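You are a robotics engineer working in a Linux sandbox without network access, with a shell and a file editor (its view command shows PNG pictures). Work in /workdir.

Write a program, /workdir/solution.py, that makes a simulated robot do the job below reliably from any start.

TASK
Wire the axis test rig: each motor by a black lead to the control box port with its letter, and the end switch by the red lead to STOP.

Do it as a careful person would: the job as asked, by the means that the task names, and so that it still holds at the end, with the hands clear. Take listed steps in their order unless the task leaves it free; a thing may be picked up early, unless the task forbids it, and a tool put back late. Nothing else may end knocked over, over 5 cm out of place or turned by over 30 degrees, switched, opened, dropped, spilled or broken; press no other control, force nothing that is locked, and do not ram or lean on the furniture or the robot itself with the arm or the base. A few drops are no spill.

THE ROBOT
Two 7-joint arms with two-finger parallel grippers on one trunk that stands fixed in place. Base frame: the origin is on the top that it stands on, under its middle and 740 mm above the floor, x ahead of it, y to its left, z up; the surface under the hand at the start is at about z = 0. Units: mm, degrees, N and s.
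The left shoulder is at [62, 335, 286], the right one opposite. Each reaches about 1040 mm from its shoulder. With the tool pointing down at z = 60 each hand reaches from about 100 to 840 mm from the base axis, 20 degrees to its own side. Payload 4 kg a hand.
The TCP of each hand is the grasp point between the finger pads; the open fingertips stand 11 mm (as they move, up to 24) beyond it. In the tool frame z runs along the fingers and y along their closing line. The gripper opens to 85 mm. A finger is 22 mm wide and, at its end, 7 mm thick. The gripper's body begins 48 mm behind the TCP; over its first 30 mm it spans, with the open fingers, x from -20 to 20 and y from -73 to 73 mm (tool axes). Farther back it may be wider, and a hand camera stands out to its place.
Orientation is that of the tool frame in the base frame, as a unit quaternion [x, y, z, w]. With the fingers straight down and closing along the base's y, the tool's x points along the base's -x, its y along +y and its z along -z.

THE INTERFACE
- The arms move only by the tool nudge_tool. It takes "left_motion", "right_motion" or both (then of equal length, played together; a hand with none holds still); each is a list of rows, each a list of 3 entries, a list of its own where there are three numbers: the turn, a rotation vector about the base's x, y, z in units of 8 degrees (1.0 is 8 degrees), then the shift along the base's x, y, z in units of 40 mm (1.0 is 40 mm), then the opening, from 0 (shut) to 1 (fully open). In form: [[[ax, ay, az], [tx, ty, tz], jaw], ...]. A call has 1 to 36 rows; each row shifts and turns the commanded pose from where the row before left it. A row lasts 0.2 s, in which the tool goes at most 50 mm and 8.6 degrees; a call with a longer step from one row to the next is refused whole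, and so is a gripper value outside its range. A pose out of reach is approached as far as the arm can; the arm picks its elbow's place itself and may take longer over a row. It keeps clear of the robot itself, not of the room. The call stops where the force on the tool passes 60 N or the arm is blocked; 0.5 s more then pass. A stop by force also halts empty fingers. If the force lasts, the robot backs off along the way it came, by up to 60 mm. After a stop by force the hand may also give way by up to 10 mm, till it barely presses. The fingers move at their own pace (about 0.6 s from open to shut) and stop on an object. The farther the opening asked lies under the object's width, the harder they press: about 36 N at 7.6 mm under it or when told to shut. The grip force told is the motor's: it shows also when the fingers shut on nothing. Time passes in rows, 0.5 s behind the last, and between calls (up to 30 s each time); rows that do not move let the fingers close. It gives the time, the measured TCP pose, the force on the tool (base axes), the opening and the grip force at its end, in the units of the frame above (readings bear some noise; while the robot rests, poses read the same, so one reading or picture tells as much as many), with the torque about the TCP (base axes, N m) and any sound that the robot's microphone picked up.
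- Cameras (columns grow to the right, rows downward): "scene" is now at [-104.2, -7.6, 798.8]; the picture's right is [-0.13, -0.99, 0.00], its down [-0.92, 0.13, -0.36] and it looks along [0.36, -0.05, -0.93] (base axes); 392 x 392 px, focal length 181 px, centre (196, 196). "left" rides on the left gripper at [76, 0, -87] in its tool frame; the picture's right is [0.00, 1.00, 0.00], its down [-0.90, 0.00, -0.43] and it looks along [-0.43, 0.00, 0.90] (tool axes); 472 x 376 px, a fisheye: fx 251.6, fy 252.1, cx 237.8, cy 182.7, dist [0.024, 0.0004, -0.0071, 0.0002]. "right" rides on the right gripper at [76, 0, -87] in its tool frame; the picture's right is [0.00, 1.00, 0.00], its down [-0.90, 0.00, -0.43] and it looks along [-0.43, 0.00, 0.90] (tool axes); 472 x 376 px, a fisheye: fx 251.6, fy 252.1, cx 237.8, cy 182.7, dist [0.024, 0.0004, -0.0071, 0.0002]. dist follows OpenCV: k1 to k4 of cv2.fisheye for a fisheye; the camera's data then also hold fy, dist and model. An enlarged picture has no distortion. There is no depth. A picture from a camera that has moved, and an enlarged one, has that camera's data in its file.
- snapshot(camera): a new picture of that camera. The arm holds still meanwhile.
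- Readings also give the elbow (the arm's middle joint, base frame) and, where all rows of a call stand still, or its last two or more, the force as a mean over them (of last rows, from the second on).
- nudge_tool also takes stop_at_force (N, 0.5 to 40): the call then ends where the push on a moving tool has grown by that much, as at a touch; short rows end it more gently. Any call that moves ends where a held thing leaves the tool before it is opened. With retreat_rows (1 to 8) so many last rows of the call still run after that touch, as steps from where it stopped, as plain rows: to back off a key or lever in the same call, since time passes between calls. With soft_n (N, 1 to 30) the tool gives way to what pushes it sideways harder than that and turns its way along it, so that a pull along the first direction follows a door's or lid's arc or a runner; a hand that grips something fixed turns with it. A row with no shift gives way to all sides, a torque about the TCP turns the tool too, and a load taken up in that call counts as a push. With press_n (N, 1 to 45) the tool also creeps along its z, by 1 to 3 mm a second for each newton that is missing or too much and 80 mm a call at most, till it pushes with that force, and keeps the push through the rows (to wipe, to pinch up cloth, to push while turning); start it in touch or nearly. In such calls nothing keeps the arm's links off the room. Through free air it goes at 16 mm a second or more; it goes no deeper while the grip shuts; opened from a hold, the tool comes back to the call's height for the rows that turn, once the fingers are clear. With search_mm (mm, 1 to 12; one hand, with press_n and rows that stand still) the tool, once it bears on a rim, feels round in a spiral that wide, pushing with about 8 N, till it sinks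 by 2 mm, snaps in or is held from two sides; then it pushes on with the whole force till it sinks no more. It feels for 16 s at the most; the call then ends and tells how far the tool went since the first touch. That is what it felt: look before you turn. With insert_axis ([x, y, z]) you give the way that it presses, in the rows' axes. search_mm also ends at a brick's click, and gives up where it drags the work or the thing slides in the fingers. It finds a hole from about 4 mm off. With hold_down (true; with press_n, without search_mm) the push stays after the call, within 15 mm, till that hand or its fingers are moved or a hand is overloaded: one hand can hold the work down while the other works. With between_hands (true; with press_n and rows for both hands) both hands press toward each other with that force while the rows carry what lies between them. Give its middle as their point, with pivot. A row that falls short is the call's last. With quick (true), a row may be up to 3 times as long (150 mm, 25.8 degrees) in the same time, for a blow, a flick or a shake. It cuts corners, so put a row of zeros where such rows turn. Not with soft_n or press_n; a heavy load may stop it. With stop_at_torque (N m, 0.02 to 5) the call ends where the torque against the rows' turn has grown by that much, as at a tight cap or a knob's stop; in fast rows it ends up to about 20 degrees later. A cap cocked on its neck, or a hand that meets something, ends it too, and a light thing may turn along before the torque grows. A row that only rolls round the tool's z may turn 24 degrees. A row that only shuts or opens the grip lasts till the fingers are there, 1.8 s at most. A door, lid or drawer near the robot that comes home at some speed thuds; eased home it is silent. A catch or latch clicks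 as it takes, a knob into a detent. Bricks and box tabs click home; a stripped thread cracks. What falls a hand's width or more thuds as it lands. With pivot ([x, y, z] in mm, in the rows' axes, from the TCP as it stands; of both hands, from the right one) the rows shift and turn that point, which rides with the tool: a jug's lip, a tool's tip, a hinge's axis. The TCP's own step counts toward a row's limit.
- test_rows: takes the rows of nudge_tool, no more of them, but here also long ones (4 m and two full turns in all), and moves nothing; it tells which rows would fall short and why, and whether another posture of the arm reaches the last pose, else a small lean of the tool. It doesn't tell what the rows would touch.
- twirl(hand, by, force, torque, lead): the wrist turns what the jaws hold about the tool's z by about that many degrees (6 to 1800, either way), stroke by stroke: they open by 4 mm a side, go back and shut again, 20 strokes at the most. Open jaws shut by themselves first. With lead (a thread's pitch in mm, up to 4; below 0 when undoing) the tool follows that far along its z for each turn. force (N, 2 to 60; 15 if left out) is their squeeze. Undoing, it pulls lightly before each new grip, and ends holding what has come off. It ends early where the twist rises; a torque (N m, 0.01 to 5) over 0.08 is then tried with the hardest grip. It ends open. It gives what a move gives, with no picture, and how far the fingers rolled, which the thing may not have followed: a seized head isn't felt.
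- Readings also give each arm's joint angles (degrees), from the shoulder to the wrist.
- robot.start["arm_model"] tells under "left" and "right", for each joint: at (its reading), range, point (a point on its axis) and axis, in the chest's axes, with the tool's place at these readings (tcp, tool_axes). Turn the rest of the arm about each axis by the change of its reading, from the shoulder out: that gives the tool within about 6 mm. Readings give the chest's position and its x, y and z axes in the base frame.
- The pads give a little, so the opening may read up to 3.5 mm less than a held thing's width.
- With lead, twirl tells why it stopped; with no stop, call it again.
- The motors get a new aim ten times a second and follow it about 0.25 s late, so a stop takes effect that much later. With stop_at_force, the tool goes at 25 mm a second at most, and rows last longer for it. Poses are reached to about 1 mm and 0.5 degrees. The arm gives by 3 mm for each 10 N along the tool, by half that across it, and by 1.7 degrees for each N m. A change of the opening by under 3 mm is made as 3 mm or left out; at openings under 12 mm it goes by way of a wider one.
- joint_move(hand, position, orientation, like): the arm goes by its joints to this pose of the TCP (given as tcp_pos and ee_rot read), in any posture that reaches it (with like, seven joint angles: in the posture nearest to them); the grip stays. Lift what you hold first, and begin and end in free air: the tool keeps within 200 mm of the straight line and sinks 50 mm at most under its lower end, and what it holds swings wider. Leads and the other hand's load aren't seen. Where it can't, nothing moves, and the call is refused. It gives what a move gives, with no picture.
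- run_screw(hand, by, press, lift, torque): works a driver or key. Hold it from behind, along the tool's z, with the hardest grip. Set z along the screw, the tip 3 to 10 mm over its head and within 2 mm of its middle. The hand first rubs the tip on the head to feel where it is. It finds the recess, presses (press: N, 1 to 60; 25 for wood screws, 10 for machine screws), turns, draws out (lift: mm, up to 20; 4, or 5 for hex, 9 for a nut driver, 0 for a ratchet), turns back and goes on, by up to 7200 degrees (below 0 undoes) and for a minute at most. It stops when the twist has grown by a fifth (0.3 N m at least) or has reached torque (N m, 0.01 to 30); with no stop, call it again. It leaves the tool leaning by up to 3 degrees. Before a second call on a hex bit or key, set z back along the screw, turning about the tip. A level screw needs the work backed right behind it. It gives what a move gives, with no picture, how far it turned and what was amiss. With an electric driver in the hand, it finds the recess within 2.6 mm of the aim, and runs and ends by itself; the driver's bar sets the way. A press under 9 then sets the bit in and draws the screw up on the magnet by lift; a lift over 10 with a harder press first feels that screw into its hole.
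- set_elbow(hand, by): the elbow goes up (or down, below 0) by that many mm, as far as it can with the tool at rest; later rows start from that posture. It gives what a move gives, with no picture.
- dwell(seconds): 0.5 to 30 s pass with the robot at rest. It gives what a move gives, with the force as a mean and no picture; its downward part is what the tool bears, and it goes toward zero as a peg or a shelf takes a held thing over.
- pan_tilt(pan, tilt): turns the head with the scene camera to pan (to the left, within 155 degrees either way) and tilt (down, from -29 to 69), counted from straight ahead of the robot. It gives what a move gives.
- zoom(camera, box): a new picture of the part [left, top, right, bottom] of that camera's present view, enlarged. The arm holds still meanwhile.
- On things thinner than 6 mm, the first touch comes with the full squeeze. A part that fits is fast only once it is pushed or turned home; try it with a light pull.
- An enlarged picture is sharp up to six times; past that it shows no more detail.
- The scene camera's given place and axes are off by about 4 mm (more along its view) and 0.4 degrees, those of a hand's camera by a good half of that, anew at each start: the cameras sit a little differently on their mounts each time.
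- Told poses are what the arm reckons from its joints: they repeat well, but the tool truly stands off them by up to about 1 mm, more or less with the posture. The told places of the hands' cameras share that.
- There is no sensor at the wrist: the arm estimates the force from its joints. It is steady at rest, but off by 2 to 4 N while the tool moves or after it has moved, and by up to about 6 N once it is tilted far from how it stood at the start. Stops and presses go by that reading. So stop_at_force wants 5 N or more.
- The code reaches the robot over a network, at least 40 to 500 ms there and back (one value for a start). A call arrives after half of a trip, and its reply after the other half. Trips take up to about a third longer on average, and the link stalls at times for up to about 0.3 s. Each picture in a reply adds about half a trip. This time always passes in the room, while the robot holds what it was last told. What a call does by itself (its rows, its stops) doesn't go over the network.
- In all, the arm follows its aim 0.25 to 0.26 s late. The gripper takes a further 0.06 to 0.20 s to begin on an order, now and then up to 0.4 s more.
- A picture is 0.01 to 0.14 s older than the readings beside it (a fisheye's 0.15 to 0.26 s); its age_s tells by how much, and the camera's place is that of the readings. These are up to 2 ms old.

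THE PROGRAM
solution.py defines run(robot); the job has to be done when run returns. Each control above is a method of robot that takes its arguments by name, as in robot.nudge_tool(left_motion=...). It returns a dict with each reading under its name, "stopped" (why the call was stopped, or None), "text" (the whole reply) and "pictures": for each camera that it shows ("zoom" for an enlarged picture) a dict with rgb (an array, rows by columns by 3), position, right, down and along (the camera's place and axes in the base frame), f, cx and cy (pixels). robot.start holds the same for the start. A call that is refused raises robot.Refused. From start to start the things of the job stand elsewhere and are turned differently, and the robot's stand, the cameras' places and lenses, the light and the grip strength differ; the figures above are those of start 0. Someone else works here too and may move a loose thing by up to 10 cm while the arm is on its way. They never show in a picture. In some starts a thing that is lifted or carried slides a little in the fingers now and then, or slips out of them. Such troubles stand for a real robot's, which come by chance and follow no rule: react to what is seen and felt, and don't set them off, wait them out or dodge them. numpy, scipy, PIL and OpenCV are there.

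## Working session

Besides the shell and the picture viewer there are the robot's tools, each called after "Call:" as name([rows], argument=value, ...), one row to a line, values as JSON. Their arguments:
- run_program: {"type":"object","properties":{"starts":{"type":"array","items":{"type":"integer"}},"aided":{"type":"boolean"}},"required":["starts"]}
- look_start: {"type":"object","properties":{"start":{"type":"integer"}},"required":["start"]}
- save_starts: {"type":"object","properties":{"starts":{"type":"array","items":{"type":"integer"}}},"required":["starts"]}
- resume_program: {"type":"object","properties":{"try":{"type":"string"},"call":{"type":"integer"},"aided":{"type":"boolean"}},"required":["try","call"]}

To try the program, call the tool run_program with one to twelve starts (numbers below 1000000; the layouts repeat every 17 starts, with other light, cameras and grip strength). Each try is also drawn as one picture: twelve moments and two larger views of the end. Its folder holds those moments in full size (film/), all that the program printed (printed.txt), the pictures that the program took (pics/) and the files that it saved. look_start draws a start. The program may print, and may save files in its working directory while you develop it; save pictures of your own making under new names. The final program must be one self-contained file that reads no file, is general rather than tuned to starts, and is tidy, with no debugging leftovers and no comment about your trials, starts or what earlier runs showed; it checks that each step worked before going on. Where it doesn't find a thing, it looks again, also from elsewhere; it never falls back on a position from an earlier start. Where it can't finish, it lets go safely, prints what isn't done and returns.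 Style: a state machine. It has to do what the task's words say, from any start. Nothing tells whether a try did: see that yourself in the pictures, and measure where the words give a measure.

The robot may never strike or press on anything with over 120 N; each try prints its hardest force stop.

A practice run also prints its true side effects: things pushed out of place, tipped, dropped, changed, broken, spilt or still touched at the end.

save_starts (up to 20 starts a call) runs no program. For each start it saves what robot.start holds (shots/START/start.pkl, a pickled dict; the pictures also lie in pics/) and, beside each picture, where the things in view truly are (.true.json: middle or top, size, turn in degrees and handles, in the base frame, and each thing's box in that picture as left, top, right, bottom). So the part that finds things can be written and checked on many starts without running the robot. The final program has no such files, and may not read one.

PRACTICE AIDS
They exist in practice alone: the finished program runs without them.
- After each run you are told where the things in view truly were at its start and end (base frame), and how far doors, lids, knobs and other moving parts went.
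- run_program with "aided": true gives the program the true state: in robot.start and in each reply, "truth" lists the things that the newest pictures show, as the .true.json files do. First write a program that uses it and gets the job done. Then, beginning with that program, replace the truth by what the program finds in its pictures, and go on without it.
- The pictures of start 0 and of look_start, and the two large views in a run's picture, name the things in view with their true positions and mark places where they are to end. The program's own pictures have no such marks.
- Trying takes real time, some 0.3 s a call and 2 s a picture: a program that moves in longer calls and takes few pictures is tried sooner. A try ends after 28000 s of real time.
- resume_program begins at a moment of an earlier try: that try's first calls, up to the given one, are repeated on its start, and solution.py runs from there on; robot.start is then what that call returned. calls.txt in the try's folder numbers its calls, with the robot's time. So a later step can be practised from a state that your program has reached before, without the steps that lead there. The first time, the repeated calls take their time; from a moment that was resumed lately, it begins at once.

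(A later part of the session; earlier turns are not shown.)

```bash
cd /workdir; sed -n 1,420p src/70_job.py
```

```text
# ---------------------------------------------------------------- the job

MOST_SETBACKS = 14
MOST_PER_PLUG = 6  # setbacks with a lead's second plug, before the lead is begun anew
PUSHES = (25, 35, 45)  # N, tried in turn until a plug snaps home
ON_RIM = 6.7  # a lightly pressed plug that stands higher than this has not found its slot
# How far a plug may have shifted and turned in the fingers since it was last seen.
UNMOVED, NUDGED, SLID = (0.3, 0.3, 0.3, 0.5, 0.5, 0.5), (2.5, 1.5, 2.5, 3, 8, 3), (8, 2, 8, 4, 40, 8)


class Job:
    """The state machine: each state is a method that returns the next one."""

    def __init__(self, robot):
        self.robot = robot
        self.mover = Mover(robot)
        self.eyes = Eyes(robot, self.mover)
        self.rig = self.table = self.planner = None
        self.pairs = []  # ports with the sockets that they are to be wired to
        self.target = self.anchor = None  # the socket to fill, and where the lead's other end is seated
        self.loose = []  # the plugs of the target's colour that lie about
        self.strangers = []  # those that lay there before the lead in work was laid out
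        self.landing = None  # where that lead's free plug was laid
        self.hang = HANG  # how far that plug hung below the other
        self.searched = False
        self.pick = self.grip = self.pulled = self.posture = self.way = self.seat = None
        self.spoilt = []  # sockets whose plugs have to come out again, and where their cords lead
        self.phantoms = []  # what looked like a plug from afar but not from near
        self.shunned = []  # places where picking went wrong, and with which hand
        self.setbacks = self.stuck = 0
        self.failures = self.doubts = self.misses = 0  # with the plug in work
        self.crumpled = CRUMPLED  # lowered with each try at straightening its lead
        self.chance = np.random.default_rng(0)

    def run(self):
        state = self.find_rig
        while state:
            dbg("STATE", state.__name__)
            try:
                state = state()
            except (Setback, self.robot.Refused) as why:
                print(f"{state.__name__}: {why}")
                self.setbacks += 1
                self.failures += 1
                state = self.recover if self.setbacks <= MOST_SETBACKS else self.give_up
        undone = sum(not socket.filled for pair in self.pairs for socket in pair)
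        print("All leads are wired." if self.pairs and not undone else
              f"Not done: {undone} plugs are not in their sockets." if self.pairs else
              "Not done: the rig and its letters could not be made out.")

    # -- looking

    def from_head(self):
        return [self.eyes.take("scene", tile, 240) for tile in TILES]

    def overview(self):
        for hand in HANDS:
            self.mover.park(hand)
        return self.from_head()

    def look_from(self, hand, target, radius, distance, yaw, lean):
        """A hand's picture of a place, from as near to that direction as the arm can get; or None."""
        changes = np.array(list(itertools.product((0, 50), (0, -25, 25), (0, -15, 15), (0, -15, 15))))
        poses = np.array([view_pose(target, *(change + [distance, yaw, lean, 0])) for change in changes])
        try:
            self.mover.go_to_one(hand, poses[:, None], -np.abs(changes) @ (1 / np.array([200, 100, 50, 60])))
        except Setback:
            return None
        return self.eyes.take(hand, target, radius)

    def closer_overview(self):
        """Pictures of the table by the hands, which see behind what hides things from the head."""
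        pictures = []
        for hand, spots in (("left", TILES[1:3] + TILES[5:]), ("right", TILES[:1] + TILES[3:5])):
            for spot in spots:
                spot = spot * [1, 0.7, 1] + [60, 0, 0]
                pictures.append(self.look_from(hand, spot, 260, 400, 50 * self.setbacks, 15))
            self.mover.park(hand)
        return [picture for picture in pictures if picture]

    def all_round(self, middle, distance, radius=150):
        """Pictures of a place by the head and by both hands."""
        pictures = [self.eyes.take("scene", middle, radius + 20)]
        for hand in HANDS:
            for yaw, lean in ((90, 20), (0, -5), (270, 20), (180, 0)):
                pictures.append(self.look_from(hand, middle, radius, distance, yaw + 10 * self.setbacks, lean))
            self.mover.park(hand)
        return [picture for picture in pictures if picture]

    def find_rig(self):
        """Finds the rig, measures its sockets from all round and reads the letters."""
        for look in (self.overview, self.closer_overview):
            T, red_port = find_box(look())
            if T is not None:
                break
        else:
            raise Setback("the control box is not to be seen")
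        rig = Rig(T, red_port)
        self.mover.things = [rig.body]
        pictures = self.all_round(apply(T, (0, 0, 55)), 330 if self.rig else 230)
        if self.rig:
            self.rig.pose = T
            self.rig.calibrate(pictures, {}, 12)
            return self.look_over
        if not (rig.calibrate(pictures, self.eyes.fixes, 18) and rig.find_parts(pictures)
                and rig.calibrate(pictures, self.eyes.fixes, 4)):
            raise Setback("the rig's sockets are not all to be seen")
        self.pairs = rig.pairs(pictures)
        if not self.pairs:
            raise Setback("the letters are not legible")
        self.rig = rig
        dbg("RIG", rig.pose[:3, 3], [(a.spot, b.spot) for a, b in self.pairs], self.eyes.fixes)
        return self.survey

    def survey(self):
        """Makes sure that the rig stands where it stood."""
        pictures = self.overview()
        T, _ = find_box(pictures)
        dbg("BOX", T is not None and ((T - self.rig.pose)[:2, 3], turn_between(T, self.rig.pose)[2]))
        show([self.eyes.take("scene", apply(self.rig.pose, (0, 60, 50)), 230)])
        if T is not None and not self.rig.stands_at(T):
            return self.find_rig
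        return self.look_over(pictures)

    def look_over(self, pictures=None):
        """Looks over the table and chooses the next socket."""
        pictures = pictures or self.overview()
        self.mover.things, self.stuck = [self.rig.body], 0
        self.table = Table(pictures, self.rig, self.mover)
        open_pairs = [pair for pair in self.pairs if not all(socket.filled for socket in pair)]
        if self.mover.pops or not open_pairs:
            return self.inspect
        if self.spoilt:
            return self.unplug
        pair = max(open_pairs, key=lambda pair: any(socket.filled for socket in pair))
        self.target, other = sorted(pair, key=lambda socket: socket.filled)
        socket = self.rig.at(self.target)
        if other.filled:
            if self.failures > MOST_PER_PLUG:
                self.spoilt = [(other, self.landing)]
                return self.unplug
            reach = max(min(TETHER, self.hang + 45) - 8 * self.failures, norm(self.target.spot - other.spot) + 20, 180)
            self.anchor, drops = Anchor(apply(self.rig.at(other), (BODY + BOOT + 10) * UP), reach), [(0, None)]
        else:
            self.anchor, drops = None, self.table.drops(socket, HANG)
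        self.planner = Planner(self.mover, socket, self.anchor, drops)
        self.loose, self.searched = self.table.plugs(self.target.colour), False
        dbg("TARGET", self.target.spot, drops)
        return self.choose

    def search(self):
        """Looks for the plugs again, from close by."""
        pictures = self.closer_overview() if self.anchor is None else self.all_round(self.anchor.point, 330, 250)
        self.loose = Table(pictures, self.rig, self.mover).plugs(self.target.colour)
        self.searched = True
        return self.choose

    def inspect(self):
        """Looks whether every plug is still in its socket. If one is not, all half-wired leads are begun anew."""
        pictures = self.all_round(apply(self.rig.pose, (0, 0, 55)), 330)
        show(pictures)
        for socket in self.rig.emptied(pictures, self.mover.pops):
            print("A plug has come out of its socket.")
            socket.filled = False
        self.mover.pops = 0
        self.spoilt = [(a, self.landing if b is self.target else self.rig.at(b)[:3, 3])
                       for pair in self.pairs for a, b in (pair, pair[::-1]) if a.filled and not b.filled]
        return None if all(socket.filled for pair in self.pairs for socket in pair) else self.look_over

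    # -- picking

    def candidates(self):
        """The loose plugs that would do for the target."""
        dbg("PLUGS", [(p.middle[:2].round().tolist(), round(float(p.score), 2)) for p in self.loose])
        plugs = [plug for plug in self.loose if plug.score > 0.8 or not any(map(plug.lies_like, self.phantoms))]
        if self.anchor is None:
            count = sum(socket.colour == self.target.colour and not socket.filled
                        for pair in self.pairs for socket in pair)
            return plugs[:count + 1]
        new = [plug for plug in plugs if norm(plug.middle - self.anchor.point) < 330
               and norm(plug.middle - self.landing) < 200 and not any(map(plug.lies_like, self.strangers))]
        return sorted(new, key=lambda plug: norm(plug.middle - self.landing) - 200 * plug.score)[:1]

    def tries(self, plug, hands=HANDS):
        """How often picking has gone wrong where this plug lies."""
        return sum(norm(plug.middle - place) < 20 and hand in hands for place, hand in self.shunned)

    def plan_pick(self, hand, plug, by_front, tries):
        """After several failures the plug is first laid elsewhere."""
        return None if by_front and tries % 5 > 2 else self.planner.pick(hand, plug, by_front, tries)

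    def choose(self):
        """Chooses a plug, a hand and a grasp; a plug that shows less clearly has to wait."""
        plugs = self.candidates()
        for clear, by_front in itertools.product((True, False), repeat=2):
            picks = [self.plan_pick(hand, set_down(plug, plug.middle + UP), by_front, self.tries(plug))
                     for plug in plugs if (plug.score - 0.04 * self.tries(plug) > 0.7) == clear for hand in HANDS]
            picks = [pick for pick in picks if pick]
            if picks:
                self.pick = max(picks, key=lambda pick: (
                    pick.worth + 4 * pick.plug.score - self.table.crowding(pick.plug)
                    - self.tries(pick.plug) - self.tries(pick.plug, [pick.hand]) / 2))
                dbg("PICK", self.pick.hand, self.pick.plug.middle, self.pick.worth, by_front)
                return self.measure
        if not self.searched:
            return self.search
        self.failures += MOST_PER_PLUG
        raise Setback(f"no {self.target.colour} plug is to be had")

    def measure(self):
        """Looks at the chosen plug from two sides and plans the grasp anew."""
        mover, hand, plug = self.mover, self.pick.hand, self.pick.plug
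        tries = self.tries(plug)
        self.shunned.append((plug.middle, hand))
        over = pick_path(self.pick.grasp, self.anchor)[0]
        mover.reach(hand, over, self.pick.posture)
        pictures = [self.eyes.take(hand, plug.middle, 60)]
        shifts = np.array([100 * heading(a) + rise * UP for a in range(0, 360, 30) for rise in (20, 60)])
        sides = np.array([blend(over, moved(over, shift), 3) for shift in shifts])
        _, ease = mover.try_out(hand, sides)
        sight = unit((sides[:, -1] @ CAMERA_IN_TOOL)[:, :3, 3] - plug.middle)
        worth = np.minimum(ease, 0.4) + sight[:, 2] - 2 * sight @ unit(pictures[0].eye - plug.middle)
        worth += np.abs(shifts @ over[:3, 1]) / 500 - np.maximum(shifts @ over[:3, 0], 0) / 100
        worth += 0.3 * tries * self.chance.random(len(sides))
        worth -= 2 * (box_distance(*self.rig.body, sides[:, -1, :3, 3] * [1, 1, 0]) < 20)
        mover.attempt(hand, sides[np.argmax(worth + 9 * (ease > 0))])
        pictures.append(self.eyes.take(hand, plug.middle, 60))
        mover.follow(hand, [over])
        first = spot_plug(pictures[0], plug)
        second = first and spot_plug(pictures[1], first)
        if not second:
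            show(pictures)
            self.phantoms.append(plug)
            raise Setback("the plug is not where it was seen")
        plug = measure_plug(pictures, [first, second])
        dbg("FIT lying", plug.score, plug.pose[:3].T.ravel()); show(pictures, plug)
        if plug.score < 0.55:
            raise Setback("the plug's outline is unclear")
        self.pick = (self.pick.by_front and self.plan_pick(hand, plug, True, tries)
                     or self.plan_pick(hand, plug, False, tries))
        if not self.pick:
            raise Setback("the plug lies awkwardly for this hand")
        return self.pick_up

    def pick_up(self):
        mover, hand, plug = self.mover, self.pick.hand, self.pick.plug
        path = pick_path(self.pick.grasp, self.anchor)
        mover.reach(hand, path[0], self.pick.posture)
        if not mover.in_reach(hand, route(path)):
            raise Setback("the arm can't get down to the plug")
        pictures = [self.eyes.take(hand, plug.middle, 40)]
        fresh = fit_plug(pictures, plug.colour, plug.pose, (0.5, 3, 3, 1, 1, 1), 5)
        dbg("FIT again", fresh.score, fresh.middle - plug.middle)
        if fresh.score < 0.5:
            raise Setback("the plug has been moved")
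        grasp = moved(self.pick.grasp, (fresh.middle - plug.middle) * [1, 1, 0])
        grip = lying_grip(hand, fresh, grasp)
        mover.set_jaw(hand, opening_for(fresh, grasp))
        mover.follow(hand, [grasp @ step((0, 0, -18))], 10, GUARD)
        if not mover.attempt(hand, [grasp], 5, GUARD) and norm((mover.tool(hand) - grasp)[:3, 3]) > 2.5:
            raise Setback("the fingers came down on something")
        mover.set_jaw(hand, 0)
        if self.grip and mover.width(hand) > THICK - 2.5:
            return self.pull
        grip.roll = 90 * (mover.width(hand) < (WIDE[plug.colour] + THICK) / 2 + 0.3)
        if not -1.2 < mover.width(hand) - grip.width < (1.6 if self.pick.by_front else 5):
            raise Setback(f"the fingers closed to {mover.width(hand)} mm, not on the plug alone")
        self.grip = grip
        mover.follow(hand, path[2:], 25, GUARD)
        self.check_grip()
        return self.present if self.pick.by_front else self.lay_down

    def check_grip(self):
        if self.mover.width(self.grip.hand) < THICK - 2.5:
            self.grip = None
            raise Setback("the plug slipped out of the fingers")

    def lay_down(self):
        """Lays the held plug on a free part of the table."""
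        mover, hand = self.mover, self.grip.hand
        if self.stuck > 1 and mover.tool(hand)[2, 3] > HIGH - 20:
            mover.unwind(hand)
        options = self.table.lay_corners(self.grip, mover.tool(hand), self.anchor)
        corners = mover.best_way(hand, options, (4, 12, 2, 3, 1),
                                 lambda paths: cord_worth(paths, self.grip.frame, self.anchor))
        mover.follow(hand, corners[1:2], 5, 6)
        corners = corners[1:]
        mover.follow(hand, route(corners[:-1]), 30, GUARD)
        mover.attempt(hand, corners[-1:], 5, 7)
        self.landing = (corners[-1] @ self.grip.frame)[:3, 3]
        self.grip = None
        self.let_go(hand)
        self.withdraw(hand)
        return self.survey

    def let_go(self, hand, way=step((0, 0, -60))):
        """Opens the fingers a little and draws them back."""
        mover = self.mover
        mover.set_jaw(hand, max(mover.width(hand), 28))
        ways = [way] + [step((x, y, -40)) for x in (0, 25, -20) for y in (0, -4, 4)]
        mover.attempt(hand, [mover.freest(hand, mover.tool(hand) @ np.array(ways))], 10, GUARD)

    # -- straightening

    def size_up(self):
        """Finds out how far the lead hangs down, by watching what moves along with the hand."""
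        mover, grip = self.mover, self.grip
        tool = mover.tool(grip.hand)
        shifts = [length * heading(SIDE[grip.hand] * a) for length in (130, 90) for a in (90, -90, 60, -60, 120, -120)]
        aside = mover.freest(grip.hand, [moved(tool, shift) for shift in shifts])
        behind = -60 * unit(tool[:3, 0] * [1, 1, 0])
        points = [(T @ grip.frame)[:3, 3] + behind for T in (tool, aside)]
        pictures = []
        for goal in (aside, tool):
            pictures.append(self.eyes.take("scene", np.mean(points, axis=0) - 170 * UP, 240))
            mover.follow(grip.hand, [goal], 20, GUARD)
        self.check_grip()
        hang = measure_hang(pictures, points, grip.colour)
        dbg_hang(hang, pictures, points)
        self.hang = np.clip(hang - 15, 170, HANG) if hang else HANG
        return self.trail if 0 < hang < self.crumpled else self.hand_over

    def trail(self):
        """Trails a crumpled lead onto the table, for the other hand to take its far plug."""
        mover, grip, helper = self.mover, self.grip, OTHER[self.grip.hand]
        self.crumpled -= 15
        options = self.table.trail_corners(grip, mover.tool(grip.hand), 110)
        corners = mover.best_way(grip.hand, options, (12, 2, 2, 3), lambda paths: 0)
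        mover.follow(grip.hand, route(corners[:-1]), 25, GUARD)
        self.check_grip()
        self.pulled = corners[-1]
        held = apply(corners[-2] @ grip.frame, (0, 0, -BODY / 2))
        place = (corners[-3] @ grip.frame)[:3, 3] * [1, 1, 0] + 10 * UP
        for yaw in (0, 180, 90, 270):
            picture = self.look_from(helper, place, 130, 260, yaw, 0)
            if picture:
                plugs = [plug for plug in find_plugs(TopView([picture], place, (150, 150), 1), grip.colour, 0.2)
                         if norm(np.cross(unit(plug.middle - picture.eye), held - picture.eye)) > 22
                         and not any(map(plug.lies_like, self.loose))]
                show([picture]); dbg("MATES", [(p.middle - place, p.score) for p in plugs])
                plug = max(plugs, key=lambda plug: plug.score - norm(plug.middle - place) / 400, default=None)
                self.pick = plug and self.planner.pick(helper, plug, False, self.tries(plug))
                if self.pick:
                    return self.measure
        raise Setback("the far plug of a crumpled lead is not to be had")

    def pull(self):
        """Draws the two plugs apart until the cord is taut, lets the far one go and lifts the lead again."""
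        mover, hand, helper = self.mover, self.grip.hand, OTHER[self.grip.hand]
        mover.attempt(hand, [self.pulled], 4, 7)
        dbg("PULLED", norm(apply(mover.tool(hand), (0, 0, 20)) - apply(mover.tool(helper), (0, 0, 20))))
        show([self.eyes.take("scene", (mover.tool(hand) + mover.tool(helper))[:3, 3] / 2, 200)])
        self.let_go(helper)
        self.withdraw(helper)
        mover.park(helper)
        tool = mover.tool(hand)
        lifts = [moved(tool, UP * (HIGH - tool[2, 3]) - [0, SIDE[hand] * back, 0]) for back in (100, 200, 0)]
        mover.follow(hand, [mover.freest(hand, lifts)], 25, GUARD)
        self.check_grip()
        self.crumpled -= 35
        return self.lay_down

    # -- handing over

    def present(self):
        """Holds the plug out to where the other hand can get behind it."""
        mover, giver = self.mover, self.grip.hand
        for _, _, way, self.posture in self.planner.meetings(self.grip, mover.joints(giver), mover.tool(giver)[None]):
            if mover.in_reach(giver, np.concatenate([way, way[-1:] @ RETREAT])):
                mover.follow(giver, way, 30, GUARD)
                self.check_grip()
                return self.size_up if self.anchor is None else self.hand_over
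        raise Setback("the hands can't meet")

    def see_held(self, *cameras):
        """Measures how the plug sits in the fingers, as the first camera has it.

        One camera alone tells less than two did, so then the old pose stands while it fits nearly as well."""
        self.mover.rest()
        self.check_grip()
        grip = self.grip
        tool = self.mover.tool(grip.hand)
        pictures = [self.eyes.take(camera, apply(tool @ grip.frame, (0, 0, -6)), 35) for camera in cameras]
        fits = [fit_held(pictures, grip.colour, grip.roll, tool @ grip.frame, spread)
                for spread in (UNMOVED, NUDGED, SLID)]
        scores = np.array([score for _, score in fits]) + (0.13 * (len(cameras) == 1), 0.02, 0)
        frame, score = fits[scores.argmax()]
        change = inv(tool @ grip.frame) @ frame
        dbg("FIT held", cameras, (100 * scores).round(), change[:3, 3], turn_between(np.eye(4), change)); show_held(pictures, grip, frame, score)
        if score < 0.4 + 0.11 * len(cameras) - 0.03 * min(self.doubts, 4):
            self.doubts += 1
            raise Setback("the plug is not to be made out in the fingers")
        grip.frame = inv(tool) @ frame

    def hand_over(self):
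        mover, grip = self.mover, self.grip
        giver, taker = grip.hand, OTHER[grip.hand]
        mover.set_jaw(taker, 38)
        mover.reach(taker, mover.tool(giver) @ grip.frame @ TAKEN @ BACKED, self.posture)
        self.see_held(taker, giver)
        covered = -apply(inv(grip.frame), [(-11, 0, FINGERTIP), (-11, 0, FINGERTIP - 16)])[:, 2].min()
        pitch = grip.frame[2, 2]
        dbg("COVERED", covered, pitch)
        if not (2 < covered < 11.5 and -0.6 < pitch < 0.5):
            raise Setback("the plug has slid too far in the fingers")
        tool = mover.tool(giver)
        held = tool @ grip.frame
        axis = held[:3, 2] - max(pitch - 0.17, 0) * tool[:3, 2]
        tips = apply(held, (0, 0, -covered - 2.5))
        take = pose(tips, axis, np.cross(tool[:3, 1], axis)) @ step((0, 0, -FINGERTIP))
        mover.follow(taker, [take @ BACKED, take @ step((0, 0, -15))], 20, GUARD)
        mover.follow(taker, [take], 5, GUARD)
        mover.set_jaw(taker, 0)
        if abs(mover.width(taker) - mover.width(giver)) > 1.5:
            raise Setback(f"the fingers closed to {mover.width(taker)} mm, not on the plug alone")
        self.grip = rear_grip(taker, grip.colour, inv(take) @ held, grip.roll)
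        self.let_go(giver, RETREAT)
        self.see_held(taker, giver)
```

```bash
cd /workdir; sed -n 420,600p src/70_job.py
```

```text
        self.see_held(taker, giver)
        self.let_go(giver)
        mover.park(giver)
        return self.carry

    # -- plugging in

    def carry(self):
        mover, hand = self.mover, self.grip.hand
        if self.anchor is None:
            self.strangers = self.loose + Table(self.from_head(), self.rig, mover).plugs(self.grip.colour)
            self.planner.drops = self.table.drops(self.rig.at(self.target), self.hang)
        for way, drop in self.planner.carries(hand, mover.tool(hand), self.grip.plug)[:6]:
            if mover.in_reach(hand, np.concatenate([way, moved(way[-1:], -HOVER * UP)])):
                self.way = way
                mover.follow(hand, way, 25, GUARD)
                if self.anchor is None:
                    self.landing = drop * [1, 1, 0]; dbg('DROP', drop)
                self.misses = 0
                return self.aim_plug
        raise Setback("the arm can't take the plug to the socket")

    def aim_plug(self):
        """Lines the plug up with the slot, as the hand's own camera sees both."""
        hand = self.grip.hand
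        self.see_held(hand)
        socket = self.rig.at(self.target)
        picture = self.eyes.take(hand, socket[:3, 3], 40)
        pixel = find_slot(picture, socket, self.target.colour, 11)
        dbg("SLOTSCORE", slot_scores(picture, socket, self.target.colour, (2, 2))[0].max())
        if pixel is not None:
            ray = picture.ray(pixel)
            found = picture.eye + ray * (socket[2, 3] - picture.eye[2]) / ray[2]
            dbg("SLOT", found - socket[:3, 3])
            socket[:3, 3] = found
        else:
            show([picture])
        hover = min(hover_poses(socket, self.grip.plug), key=lambda T: norm(turn_between(T, self.mover.tool(hand))))
        self.seat = moved(hover, -HOVER * UP)
        return self.insert

    def press(self, force, **options):
        """Presses the held plug down; gives how high it then stands over its seat."""
        hand = self.grip.hand
        self.mover.send(hand, [[[0, 0, 0], [0, 0, 0], 0]] * 10, press_n=force, insert_axis=[0, 0, -1], **options)
        dbg("PUSH", force, options, (inv(self.seat) @ self.mover.tool(hand))[:3, 3], "snap" in self.mover.now["text"])
        return self.mover.tool(hand)[2, 3] - self.seat[2, 3]

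    def insert(self):
        """Feels the plug into the slot and presses harder and harder until it snaps home."""
        mover, hand = self.mover, self.grip.hand
        start = moved(self.seat, (TONGUE + 4) * UP)
        if self.misses:
            beside = moved(start, 14 * heading(110 * self.misses))
            mover.follow(hand, [moved(beside, 18 * UP), beside], 10, GUARD)
        mover.follow(hand, [start], 10, GUARD)
        mover.settle(hand, start)
        mover.rest()
        idle, snaps = mover.force(hand)[2], mover.snaps
        dbg("START", (inv(self.seat) @ mover.tool(hand))[:3, 3], turn_between(self.seat, mover.tool(hand)))
        mover.attempt(hand, [self.seat], 5, 6)
        dbg("TOUCH", (inv(self.seat) @ mover.tool(hand))[:3, 3])
        height = self.press(12)
        if mover.snaps == snaps and height > ON_RIM:
            height = self.press(20, search_mm=3.5)
        for push in PUSHES:
            if mover.snaps > snaps or height < -3.5 or (height > ON_RIM - 2 and push > PUSHES[0]):
                break
            height = self.press(push)
        for _ in range(4):
            load = mover.force(hand)[2] - idle
            if load > 5:
                mover.send(hand, [[[0, 0, 0], [0, 0, 0.3 * load / 40], 0]])
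        if mover.snaps > snaps:
            return self.release
        if not mover.attempt(hand, [moved(self.seat, HOVER * UP)], 2.5, GUARD) and abs(height) < 2.5:
            mover.attempt(hand, [moved(self.seat, height * UP)], 2.5)
            return self.release
        self.misses += 1
        if self.misses > 3 or height < -3.5:
            raise Setback("the plug does not go in")
        return self.aim_plug

    def release(self):
        """Lets go of the seated plug and slips the hand sideways out of the cord's arch."""
        mover, hand = self.mover, self.grip.hand
        self.target.filled, self.grip, self.way = True, None, None
        self.shunned.clear()
        self.failures, self.doubts, self.crumpled = 0, 0, CRUMPLED
        mover.set_jaw(hand, 28)
        aside, out = side_path(mover.tool(hand))
        away = 0 if self.anchor is None else 35 * unit((aside[:3, 3] - self.anchor.point) * [1, 1, 0])
        mover.attempt(hand, [aside, moved(out, away)], 4, 7)
        self.withdraw(hand)
        return self.survey

    def unplug(self):
        """Pulls out the one seated plug of a lead, so that the lead can be laid out anew."""
        mover, (socket, toward) = self.mover, self.spoilt[0]
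        place = self.rig.at(socket)
        arch = unit((toward - place[:3, 3]) * [1, 1, 0])
        seats = [moved(hover, -HOVER * UP) for roll in (0, 90)
                 for hover in hover_poses(place, inv(TAKEN) @ step(turn=(0, 0, roll)))]
        paths = np.array([sketch([moved(side_path(T)[1], 60 * UP), *side_path(T)[::-1], T,
                                  moved(T, UP * (HIGH - T[2, 3]))], (1, 1, 1, 4)) for T in seats])
        bonus = self.chance.random(len(seats)) - paths[:, 0, :3, 0] @ arch
        hand = max(HANDS, key=lambda hand: np.max(mover.postures(hand, paths)[2] + bonus))
        mover.set_jaw(hand, 34)
        k = mover.go_to_one(hand, paths, bonus)
        mover.follow(hand, paths[k, 1:4], 5, GUARD)
        mover.set_jaw(hand, 0)
        pops = mover.pops
        mover.follow(hand, [moved(seats[k], 25 * UP)], 1.5)
        dbg("UNPLUG", mover.pops - pops, mover.width(hand))
        if mover.pops == pops and mover.width(hand) < THICK - 2.5:
            self.clear_away(hand)
            return self.inspect
        socket.filled, self.anchor, self.failures, mover.pops = False, None, 0, pops
        self.spoilt.pop(0)
        self.grip = rear_grip(hand, socket.colour, inv(TAKEN), 90 * (k > 1))
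        self.check_grip()
        return self.lay_down

    def withdraw(self, hand):
        """Raises a hand; where a cord holds it back, it sinks a little and turns out of the loop."""
        mover = self.mover
        for turn, lean in ((80, 0), (0, 35), (-140, 0), (0, -35), (140, 0), (80, 0)):
            if mover.back_off(hand, 6):
                return
            dbg("SNAG", mover.force(hand))
            low = moved(mover.tool(hand), -30 * UP)
            side = 1 if self.anchor is None else -np.sign(apply(inv(low), self.anchor.point)[1])
            mover.attempt(hand, [low], 10)
            mover.attempt(hand, [low @ step(turn=(side * lean, 0, side * turn))], 10, 7)
            mover.attempt(hand, [mover.tool(hand) @ step((40, 0, 0))], 10, 7)
        raise Setback(f"the {hand} hand is caught in a cord")

    def clear_away(self, hand):
        if self.mover.jaw[hand] < 1:
            self.let_go(hand)
        self.withdraw(hand)
        self.mover.park(hand)

    def recover(self):
        """Gets the hands free after a setback. A plug that is still held is laid down, or else let go."""
        mover = self.mover
        self.stuck += 1
        if self.grip and self.way is not None:
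            mover.retrace(self.grip.hand, self.way)
        if self.grip and self.stuck > 3:
            tool = mover.tool(self.grip.hand)
            mover.attempt(self.grip.hand, [moved(tool, UP * min(0, 130 - tool[2, 3]))], 5, 6)
        if self.grip and (self.stuck > 3 or mover.width(self.grip.hand) < THICK - 2.5):
            self.grip = None
        self.way = None
        for hand in HANDS:
            if not (self.grip and self.grip.hand == hand):
                self.clear_away(hand)
        return self.lay_down if self.grip else self.survey if self.rig else self.find_rig

    def give_up(self):
        """Lays down what is held and takes the hands away."""
        with contextlib.suppress(Setback, self.robot.Refused):
            if self.grip:
                self.clear_away(OTHER[self.grip.hand])
                self.lay_down()
        for hand in HANDS:
            with contextlib.suppress(Setback, self.robot.Refused):
                self.clear_away(hand)


def run(robot):
    Job(robot).run()
```

```bash
cd /workdir; cat src/60_plan.py src/65_table.py
```

```text
# ---------------------------------------------------------------- planning
# A lying plug is picked up by its front, from above, by the giver. The taker then grips its rear
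# from behind, so that it can push the plug straight down. A plug's grip frame is its own frame,
# rolled so that y lies along the fingers' closing line.

FINGERTIP = 23.5  # beyond the TCP, at the openings used for plugs
TAKEN = step((0, 0, -32))  # the taker's tool in the grip frame
BACKED = step((0, 0, -60))  # from there to where the taker begins
RETREAT = step((20, 0, -40))  # the giver's way out
HOVER = 30.0  # a plug's front face over its socket, before it goes in
HIGH = 410.0  # a lead that is held by one plug at this height hangs clear of everything
HANG = 265.0  # how far the other plug hangs below it
CRUMPLED = 170.0  # a lead that hangs less than this is pulled straight
TETHER = 240.0  # how far a plug may be carried from the seated one at its cord's other end


@dataclass
class Anchor:
    """Where the cord leaves a seated plug, and how far from there its other plug may go."""
    point: np.ndarray
    reach: float


@dataclass
class Grip:
    """A plug in a hand."""
    hand: str
    colour: str
    frame: np.ndarray  # the grip frame in the tool frame
    roll: float  # 0 if the fingers press on the narrow sides, 90 if on the wide ones
    resting: np.ndarray  # a tool pose in which the plug would rest on the table

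    @property
    def plug(self):
        return self.frame @ step(turn=(0, 0, self.roll))

    @property
    def width(self):
        return THICK if self.roll else WIDE[self.colour]


@dataclass
class Pick:
    """A way to pick a plug up."""
    worth: float
    hand: str
    plug: Plug
    grasp: np.ndarray
    posture: np.ndarray  # over the grasp
    by_front: bool


def lying_grip(hand, plug, tool):
    """The grip that a hand at that pose would have on a lying plug."""
    level = pose(plug.pose[:3, 3], plug.pose[:3, 2], -tool[:3, 2])
    return Grip(hand, plug.colour, inv(tool) @ level, 90 * (abs(plug.pose[:3, 1] @ level[:3, 0]) > 0.707), tool)


def rear_grip(hand, colour, frame, roll):
    """The grip of a hand that holds a plug from behind; it would lay the plug down leaning."""
    aslant = pose((0, 0, 0), heading(0) - 0.9 * UP, UP)
    return Grip(hand, colour, frame, roll, moved(aslant, UP * (4 - apply(aslant @ frame, (0, 0, TONGUE))[2])))


def opening_for(plug, tool):
    """How wide the fingers open to come down on a plug."""
    return np.abs(tool[:3, 1] @ plug.pose[:3, :3]) @ (THICK, WIDE[plug.colour], BODY) + 9


def grasps(plug, by_front, floor=1.3):
    """Tool poses for picking a plug up, with the fingertips that high at least, and how good each is.

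    Only a grasp by the front leaves room for the other hand; the others serve to lay the plug elsewhere.
    The fingers lean toward a pair of faces: shut across its edges, a plug would jam."""
    level = pose(plug.pose[:3, 3], plug.pose[:3, 2], UP)
    twist = (np.degrees(np.arctan2(*plug.pose[:3, 0] @ level[:3, 1::-1])) + 90) % 180 - 90
    twist -= 90 * np.sign(twist) * (abs(twist) > 38)
    level = level @ step(turn=(0, 0, np.clip(twist, -28, 28)))
    shapes = (itertools.product((0,), (0, -9, 9, -17, 17), (0, -8, 8)) if by_front else
              itertools.product((0, 180, -20, 160, 20, 200), (0, -15, 15, -30, 30, -45, 45), (0, -14, 14)))
    poses, worth = [], []
    for yaw, pitch, roll in shapes:
        T = (level @ pose((0, 0, -3 if by_front else -BODY / 2), (-1, 0, 0), (0, 0, 1))
             @ step(turn=(roll, pitch, 0)) @ step(turn=(0, 0, yaw)))
        T = T @ step((8 if by_front else 11 * T[2, 0], 0, -19.5))
        tips = [[x, side * (opening_for(plug, T) / 2 + 4), FINGERTIP] for x in (-10, 10) for side in (-1, 1)]
        short = max(0, floor - apply(T, tips)[:, 2].min())
        poses.append(T @ step((0, 0, -short)))
        worth.append(-abs(pitch) / 40 - abs(roll) / 15 - 0.7 * (yaw % 180 > 0) - (short / 5) ** 2)
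    return np.array(poses), np.array(worth)


def pick_path(grasp, anchor):
    """Down to a grasp and up again: high with a free lead, a little with one that is plugged in."""
    over = grasp @ step((0, 0, -70))
    return [over, grasp, over, moved(over, UP * (HIGH - over[2, 3] if anchor is None else 10))]


def side_path(seat):
    """From a seated plug sideways out of its cord's arch."""
    return [seat @ step((28, 0, -18)), seat @ step((63, 0, -43))]


def meeting_poses(giver, anchor):
    """Grip frames at which a plug can change hands: it points aslant down, toward the giver's side."""
    if anchor is None:
        spots = [(x, y, HIGH) for x in (280, 400, 520) for y in (-160, 0, 160)]
    else:
        spots = [anchor.point + anchor.reach * (away * heading(a) + rise * UP)
                 for away, rise in ((0.3, 0.6), (0.58, 0.48)) for a in range(0, 360, 45)]
    return np.array([pose(spot, heading(SIDE[giver] * yaw) - UP * np.tan(np.radians(dip)), UP)
                     for spot in spots for yaw in range(0, 181, 30) for dip in (35, 55)])


def cord_worth(paths, frame, anchor):
    """Below 0 where the cord would wind round a finger, and far below where it would be pulled."""
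    if anchor is None:
        return np.zeros(len(paths))
    toward = anchor.point - apply(paths @ frame, [[0, 0, -BODY - BOOT]])[..., 0, :]
    span = norm(toward, axis=-1)
    local = (toward[..., None, :] @ paths[..., :3, :3])[..., 0, :]
    behind = local[..., 0] if frame[0, 2] < -0.5 else -local[..., 0]
    winding = np.abs(np.degrees(np.arctan2(local[..., 1], 25 + behind)))
    taut = span.max(1) > np.maximum(anchor.reach, span[:, 0] + 5)
    return -np.maximum(winding.max(1) - 60, 0) / 100 - 9 * taut


def carry_corners(start, hover, anchor, drop):
    """The taker's way to a socket. With a free lead it first goes to the drop, where the plug that hangs
    behind the fingers touches the table, and lays the cord out from there."""
    if anchor is None:
        over = moved(hover, drop + 45 * hover[:3, 0] - hover[:3, 3])
        return [start, moved(over, UP * (HIGH - drop[2])), over, moved(hover, 10 * UP), hover]
    away = norm((hover[:3, 3] - anchor.point)[:2])
    rise = np.sqrt(max(0, (anchor.reach - 25) ** 2 - away ** 2)) + anchor.point[2]
    return [start, moved(hover, UP * np.clip(rise - hover[2, 3], 25, 110)), hover]


def drop_worth(hover, drop):
    """A lead is laid out best when it hangs on the side of the fingers that is away from the socket."""
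    return 0 if drop is None else 0.25 * unit((hover[:3, 3] - drop)[:2]) @ hover[:2, 0]


def hover_poses(socket, plug):
    """The two tool poses that hold a plug, given in the tool frame, over a socket."""
    return np.array([socket @ pose(HOVER * UP, -UP, (way, 0, 0)) @ inv(plug) for way in (1, -1)])


class Planner:
    """Chooses grasps and handovers for a plug that is to go into a socket."""

    def __init__(self, mover, socket, anchor, drops):
        self.mover, self.socket, self.anchor, self.drops = mover, socket, anchor, drops
        self.known = {}

    def branches(self, hand, T):
        """The really different postures in which an arm can stand at a pose."""
        arm = self.mover.arms[hand]
        seeds = np.concatenate([self.mover.joints(hand), arm.seeds(T[None])[0]])
        q, miss = arm.solve(seeds, np.tile(T, (len(seeds), 1, 1)), 25)
        ease = self.mover.ease(hand, q, miss, self.mover.balls(OTHER[hand]))
        kept = []
        for k in np.argsort(oddness(q) - ease):
            if ease[k] > 0 and all(np.abs(q[k] - other).max() > 1 for other in kept):
                kept.append(q[k])
        return kept[:3]

    def best_of(self, hand, trials, count):
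        """Traces sets of paths, one to each meeting pose. Gives for each pose the best worth and trial,
        and the posture at the path's end."""
        best, which, last = np.full(count, -99.0), np.zeros(count, int), np.zeros((count, 7))
        for k, (q, paths, bonus) in enumerate(trials):
            end, ease = self.mover.trace(hand, np.tile(q, (count, 1)), paths)
            worth = ease + bonus - oddness(end)
            better = (ease > 0) & (worth > best)
            best[better], which[better], last[better] = worth[better], k, end[better]
        return best, which, last

    def carries(self, hand, start, plug):
        """The ways from a pose to the socket that a hand may take, each with its drop, the best first."""
        hovers = hover_poses(self.socket, plug)
        options = [(carry_corners(start, hover, self.anchor, drop), long_way, drop,
                    bonus + drop_worth(hover, drop) - 0.3 * long_way)
                   for hover in hovers for bonus, drop in self.drops for long_way in (False, True)]
        ways = np.array([sketch(corners, (12, 2, 2, 2), long_way) for corners, long_way, _, _ in options])
        paths = np.concatenate([ways, moved(ways[:, -1:], -HOVER * UP)], 1)
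        _, ease = self.mover.try_out(hand, paths)
        worth = ease + [bonus for *_, bonus in options] + cord_worth(ways, plug, self.anchor)
        return [(route(*options[k][:2]), options[k][2]) for k in np.argsort(-worth) if ease[k] > 0 and worth[k] > -5]

    def takings(self, taker, roll):
        """For each meeting pose: how well the taker gets from there to the socket, and its posture there."""
        if (taker, roll) not in self.known:
            starts = meeting_poses(OTHER[taker], self.anchor) @ TAKEN
            hovers = hover_poses(self.socket, inv(TAKEN) @ step(turn=(0, 0, roll)))
            seats = moved(hovers, -HOVER * UP)
            postures = [self.branches(taker, seat) for seat in seats]
            for bonus, drop in self.drops:
                trials = []
                for hover, seat, branches in zip(hovers, seats, postures):
                    ways = np.array([sketch(carry_corners(T, hover, self.anchor, drop), (9, 2, 2, 2)) for T in starts])
                    paths = np.concatenate([np.tile(seat, (len(ways), 1, 1, 1)), ways[:, ::-1],
                                            (starts @ BACKED)[:, None]], 1)
                    worth = bonus + drop_worth(hover, drop) + cord_worth(ways, inv(TAKEN), self.anchor)
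                    trials += [(q, paths, worth) for q in branches]
                worth, _, q = self.best_of(taker, trials, len(starts))
                self.known[taker, roll] = worth, q
                if np.mean(worth > -5) > 0.1:
                    break
        return self.known[taker, roll]

    def meetings(self, grip, postures, lead_in):
        """The handovers open to a giver that begins in one of these postures and first follows a path.

        Each is a worth, the giver's first posture, its way on from the path, and the taker's posture."""
        giver, taker = grip.hand, OTHER[grip.hand]
        goals = meeting_poses(giver, self.anchor) @ inv(grip.frame)
        taking, taker_q = self.takings(taker, grip.roll)
        goals, taker_q, taking = (values[taking > -5] for values in (goals, taker_q, taking))
        if not len(goals):
            return []
        trials = []
        for long_way in (False, True):
            ways = np.array([sketch([lead_in[-1], T], (12,), long_way) for T in goals])
            paths = np.concatenate([np.tile(lead_in, (len(ways), 1, 1, 1)), ways,
                                    np.stack([goals @ RETREAT, goals], 1)], 1)
            trials += [(q, paths, cord_worth(ways, grip.frame, self.anchor) - 0.3 * long_way) for q in postures]
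        giving, which, q = self.best_of(giver, trials, len(goals))
        apart = norm(self.mover.arms[giver].balls(q)[:, :, None] - self.mover.arms[taker].balls(taker_q)[:, None],
                     axis=-1) - RADII - RADII[:, None]
        over_things = np.max([box_distance(T, half + [0, 0, 500], goals[:, :3, 3]) < 20
                              for T, half in self.mover.things], axis=0)
        worth = np.where(apart.min((1, 2)) > 25, giving + taking - 0.4 * over_things, -99)
        return [(worth[k], trials[which[k]][0], route([lead_in[-1], goals[k]], which[k] >= len(postures)), taker_q[k])
                for k in np.argsort(-worth)[:12] if worth[k] > -5]

    def pick(self, hand, plug, by_front, tries):
        """The best way for a hand to pick a plug up, or None.

        After failed tries the grasp is varied, and every other time the fingers stay over the cords."""
        poses, bonus = grasps(plug, by_front, (1.3, 4.5)[tries % 2])
        bonus += 0.3 * min(tries, 4) * np.random.default_rng(tries).random(len(bonus))
        paths = np.array([sketch(pick_path(T, self.anchor), (1, 1, 4)) for T in poses])
        begin, _, worth = self.mover.postures(hand, paths)
        for k in np.argsort(-worth - bonus + 99 * (worth <= 0))[:min(2, np.sum(worth > 0))]:
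            if not by_front:
                return Pick(worth[k] + bonus[k], hand, plug, poses[k], begin[k], by_front)
            found = self.meetings(lying_grip(hand, plug, poses[k]), self.branches(hand, paths[k, 0]), paths[k])
            if found:
                return Pick(found[0][0] + bonus[k], hand, plug, poses[k], found[0][1], by_front)
        return None

# ---------------------------------------------------------------- the table

TILES = [np.array([x, y, 0.0]) for x in (30, 430) for y in (-400, 0, 400)]
SPOTS = grid(step((370, 0, 0)), 240, 320, 40).reshape(-1, 3)


class Table:
    """What lies on the table round the rig, and where there is room."""

    def __init__(self, pictures, rig, mover):
        self.view = view = TopView(pictures, TABLE_MIDDLE + 8 * UP, TABLE_HALF, 1.5, [rig.body])
        self.rig, self.mover = rig, mover
        ground = np.log(cv2.medianBlur(view.rgb.astype(np.uint8), 45) + 8.0)
        off_rig = box_distance(*rig.body, view.points)
        mat = np.median(ground[(off_rig > 25) & (off_rig < 70) & view.seen], axis=0)
        small = np.abs(np.log(cv2.GaussianBlur(view.rgb, (0, 0), 1) + 8) - ground).max(-1) > 0.3
        foreign = (np.abs(ground - mat).max(-1) > 0.38) | ~view.seen
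        self.litter = cv2.GaussianBlur(np.float32(small), (0, 0), 20 / view.pitch)
        self.margin = ndimage.distance_transform_edt(np.pad(~foreign, 1))[1:-1, 1:-1] * view.pitch

    def plugs(self, colour):
        return [plug for plug in find_plugs(self.view, colour) if plug.score > 0.45]

    def crowding(self, plug):
        """From 0 to 1: how much cord lies where the fingers would come down on a plug."""
        points = apply(plug.pose, list(itertools.product([0], (-21, -17, -13, 13, 17, 21), range(-20, 21, 3))))
        cords = np.maximum(self.view.marks["black"], self.view.marks["red"])
        return min(1, 6 * self.view.at(cords, points).mean())

    def room(self, points):
        """Up to 0 for free spots that hands can work at; the lower, the more crowded or cramped."""
        fixed = [box_distance(T, half, points + 30 * UP) - 90 for T, half in self.mover.post]
        fixed += [norm((points - arm.column[0])[..., :2], axis=-1) - 130 for arm in self.mover.arms.values()]
        gap = np.minimum.reduce(fixed + [box_distance(*self.rig.body, points) - 25,
                                         self.view.at(self.margin, points)])
        return -np.maximum(50 - gap, 0) / 25 - 5 * self.view.at(self.litter, points)

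    def drops(self, port, hang):
        """Where a hand might stand as the far plug of its lead touches the table, with worth, the best first."""
        options = list(itertools.product(range(-100, 101, 20), (0.62, 0.72, 0.82)))
        ways = np.array([step(turn=(0, 0, a))[:3, :3] @ port[:3, 1] for a, _ in options])
        spots = port[:3, 3] * [1, 1, 0] + ways * [[far * (hang + 25)] for _, far in options]
        worth = self.room(spots) + 0.5 * self.room(spots + 25 * ways) + 0.3 * self.room(spots - 40 * ways)
        worth -= [abs(a) / 250 + 1.5 * (1 - far) for a, far in options]
        picks = np.array([[grasps(Plug("white", pose(spot + 6 * UP, way, UP)), True)[0][0]]
                          for spot, way in zip(spots, ways)])
        eases = np.array([self.mover.postures(hand, picks)[2] for hand in HANDS])
        worth += (eases.max(0) - 3) + 0.1 * (eases.min(0) > 0)
        return [(worth[k] - worth.max(), spots[k] + (hang + 25) * UP) for k in np.argsort(-worth)[:5]]

    def lay_corners(self, grip, start, anchor):
        """Ways to lay a held plug down with its lead behind it, and their worth."""
        resting = moved(grip.resting, -(grip.resting @ grip.frame)[:3, 3] * [1, 1, 0] + 1.5 * UP)
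        ahead = unit(((resting @ grip.frame)[:3, 2] + 0.3 * resting[:3, 0]) * [1, 1, 0])
        turns = np.array([step(turn=(0, 0, a)) for a in range(0, 360, 30)])
        room_up = HIGH - start[2, 3] if anchor is None else anchor.reach - 40 - norm(start[:3, 3] - anchor.point)
        risen = moved(start, UP * max(0, min(room_up, (HIGH if anchor is None else 190) - start[2, 3])))
        spots, turns = np.repeat(SPOTS, len(turns), 0), np.tile(turns, (len(SPOTS), 1, 1))
        ways = turns[:, :3, :3] @ ahead
        worth = self.room(spots) + self.room(spots + 60 * ways) / 2 - norm(spots - [400, 0, 0], axis=1) / 500
        if anchor is None:
            worth += sum(self.room(spots - back * ways) for back in (60, 120, 180)) / 3 + np.abs(ways[:, 1]) / 5
        else:
            away = (spots - anchor.point) * [1, 1, 0]
            worth += 2 * np.sum(unit(away) * ways, axis=1) - 99 * (norm(away, axis=1) > anchor.reach - 25)
            worth += norm(away, axis=1) / 100
        found = []
        for k in np.argsort(-worth)[:80]:
            down = moved(turns[k] @ resting, spots[k])
            over = moved(down, (HANG + 35) * UP - 170 * ways[k] if anchor is None else 130 * UP)
            above = moved(over, UP * max(0, risen[2, 3] - over[2, 3]))
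            found.append((worth[k], [start, risen, above, over, moved(down, 25 * UP), down]))
        return found

    def trail_corners(self, grip, start, hang):
        """Ways to trail a crumpled lead onto the table, with the hand leaning aside, and then to pull."""
        ways = np.array([heading(SIDE[grip.hand] * a) for a in range(50, 131, 20)])
        spots, ways = np.repeat(SPOTS, len(ways), 0), np.tile(ways, (len(SPOTS), 1))
        worth = sum(self.room(spots + along * ways) for along in (-50, 0, 50, 120))
        worth -= norm((spots - [420, 0, 0]) * [1, 0.6, 0], axis=1) / 300
        found = []
        for k in np.argsort(-worth)[:80]:
            low = pose(spots[k] + 90 * ways[k] + 40 * UP, ways[k] - UP, UP) @ inv(grip.frame)
            over = moved(low, max(hang - 30, 30) * UP - 100 * ways[k])
            found.append((worth[k], [start, moved(over, UP * (start - over)[2, 3]), over, low,
                                     moved(low, 260 * unit(ways[k] + 0.8 * UP))]))
        return found
```

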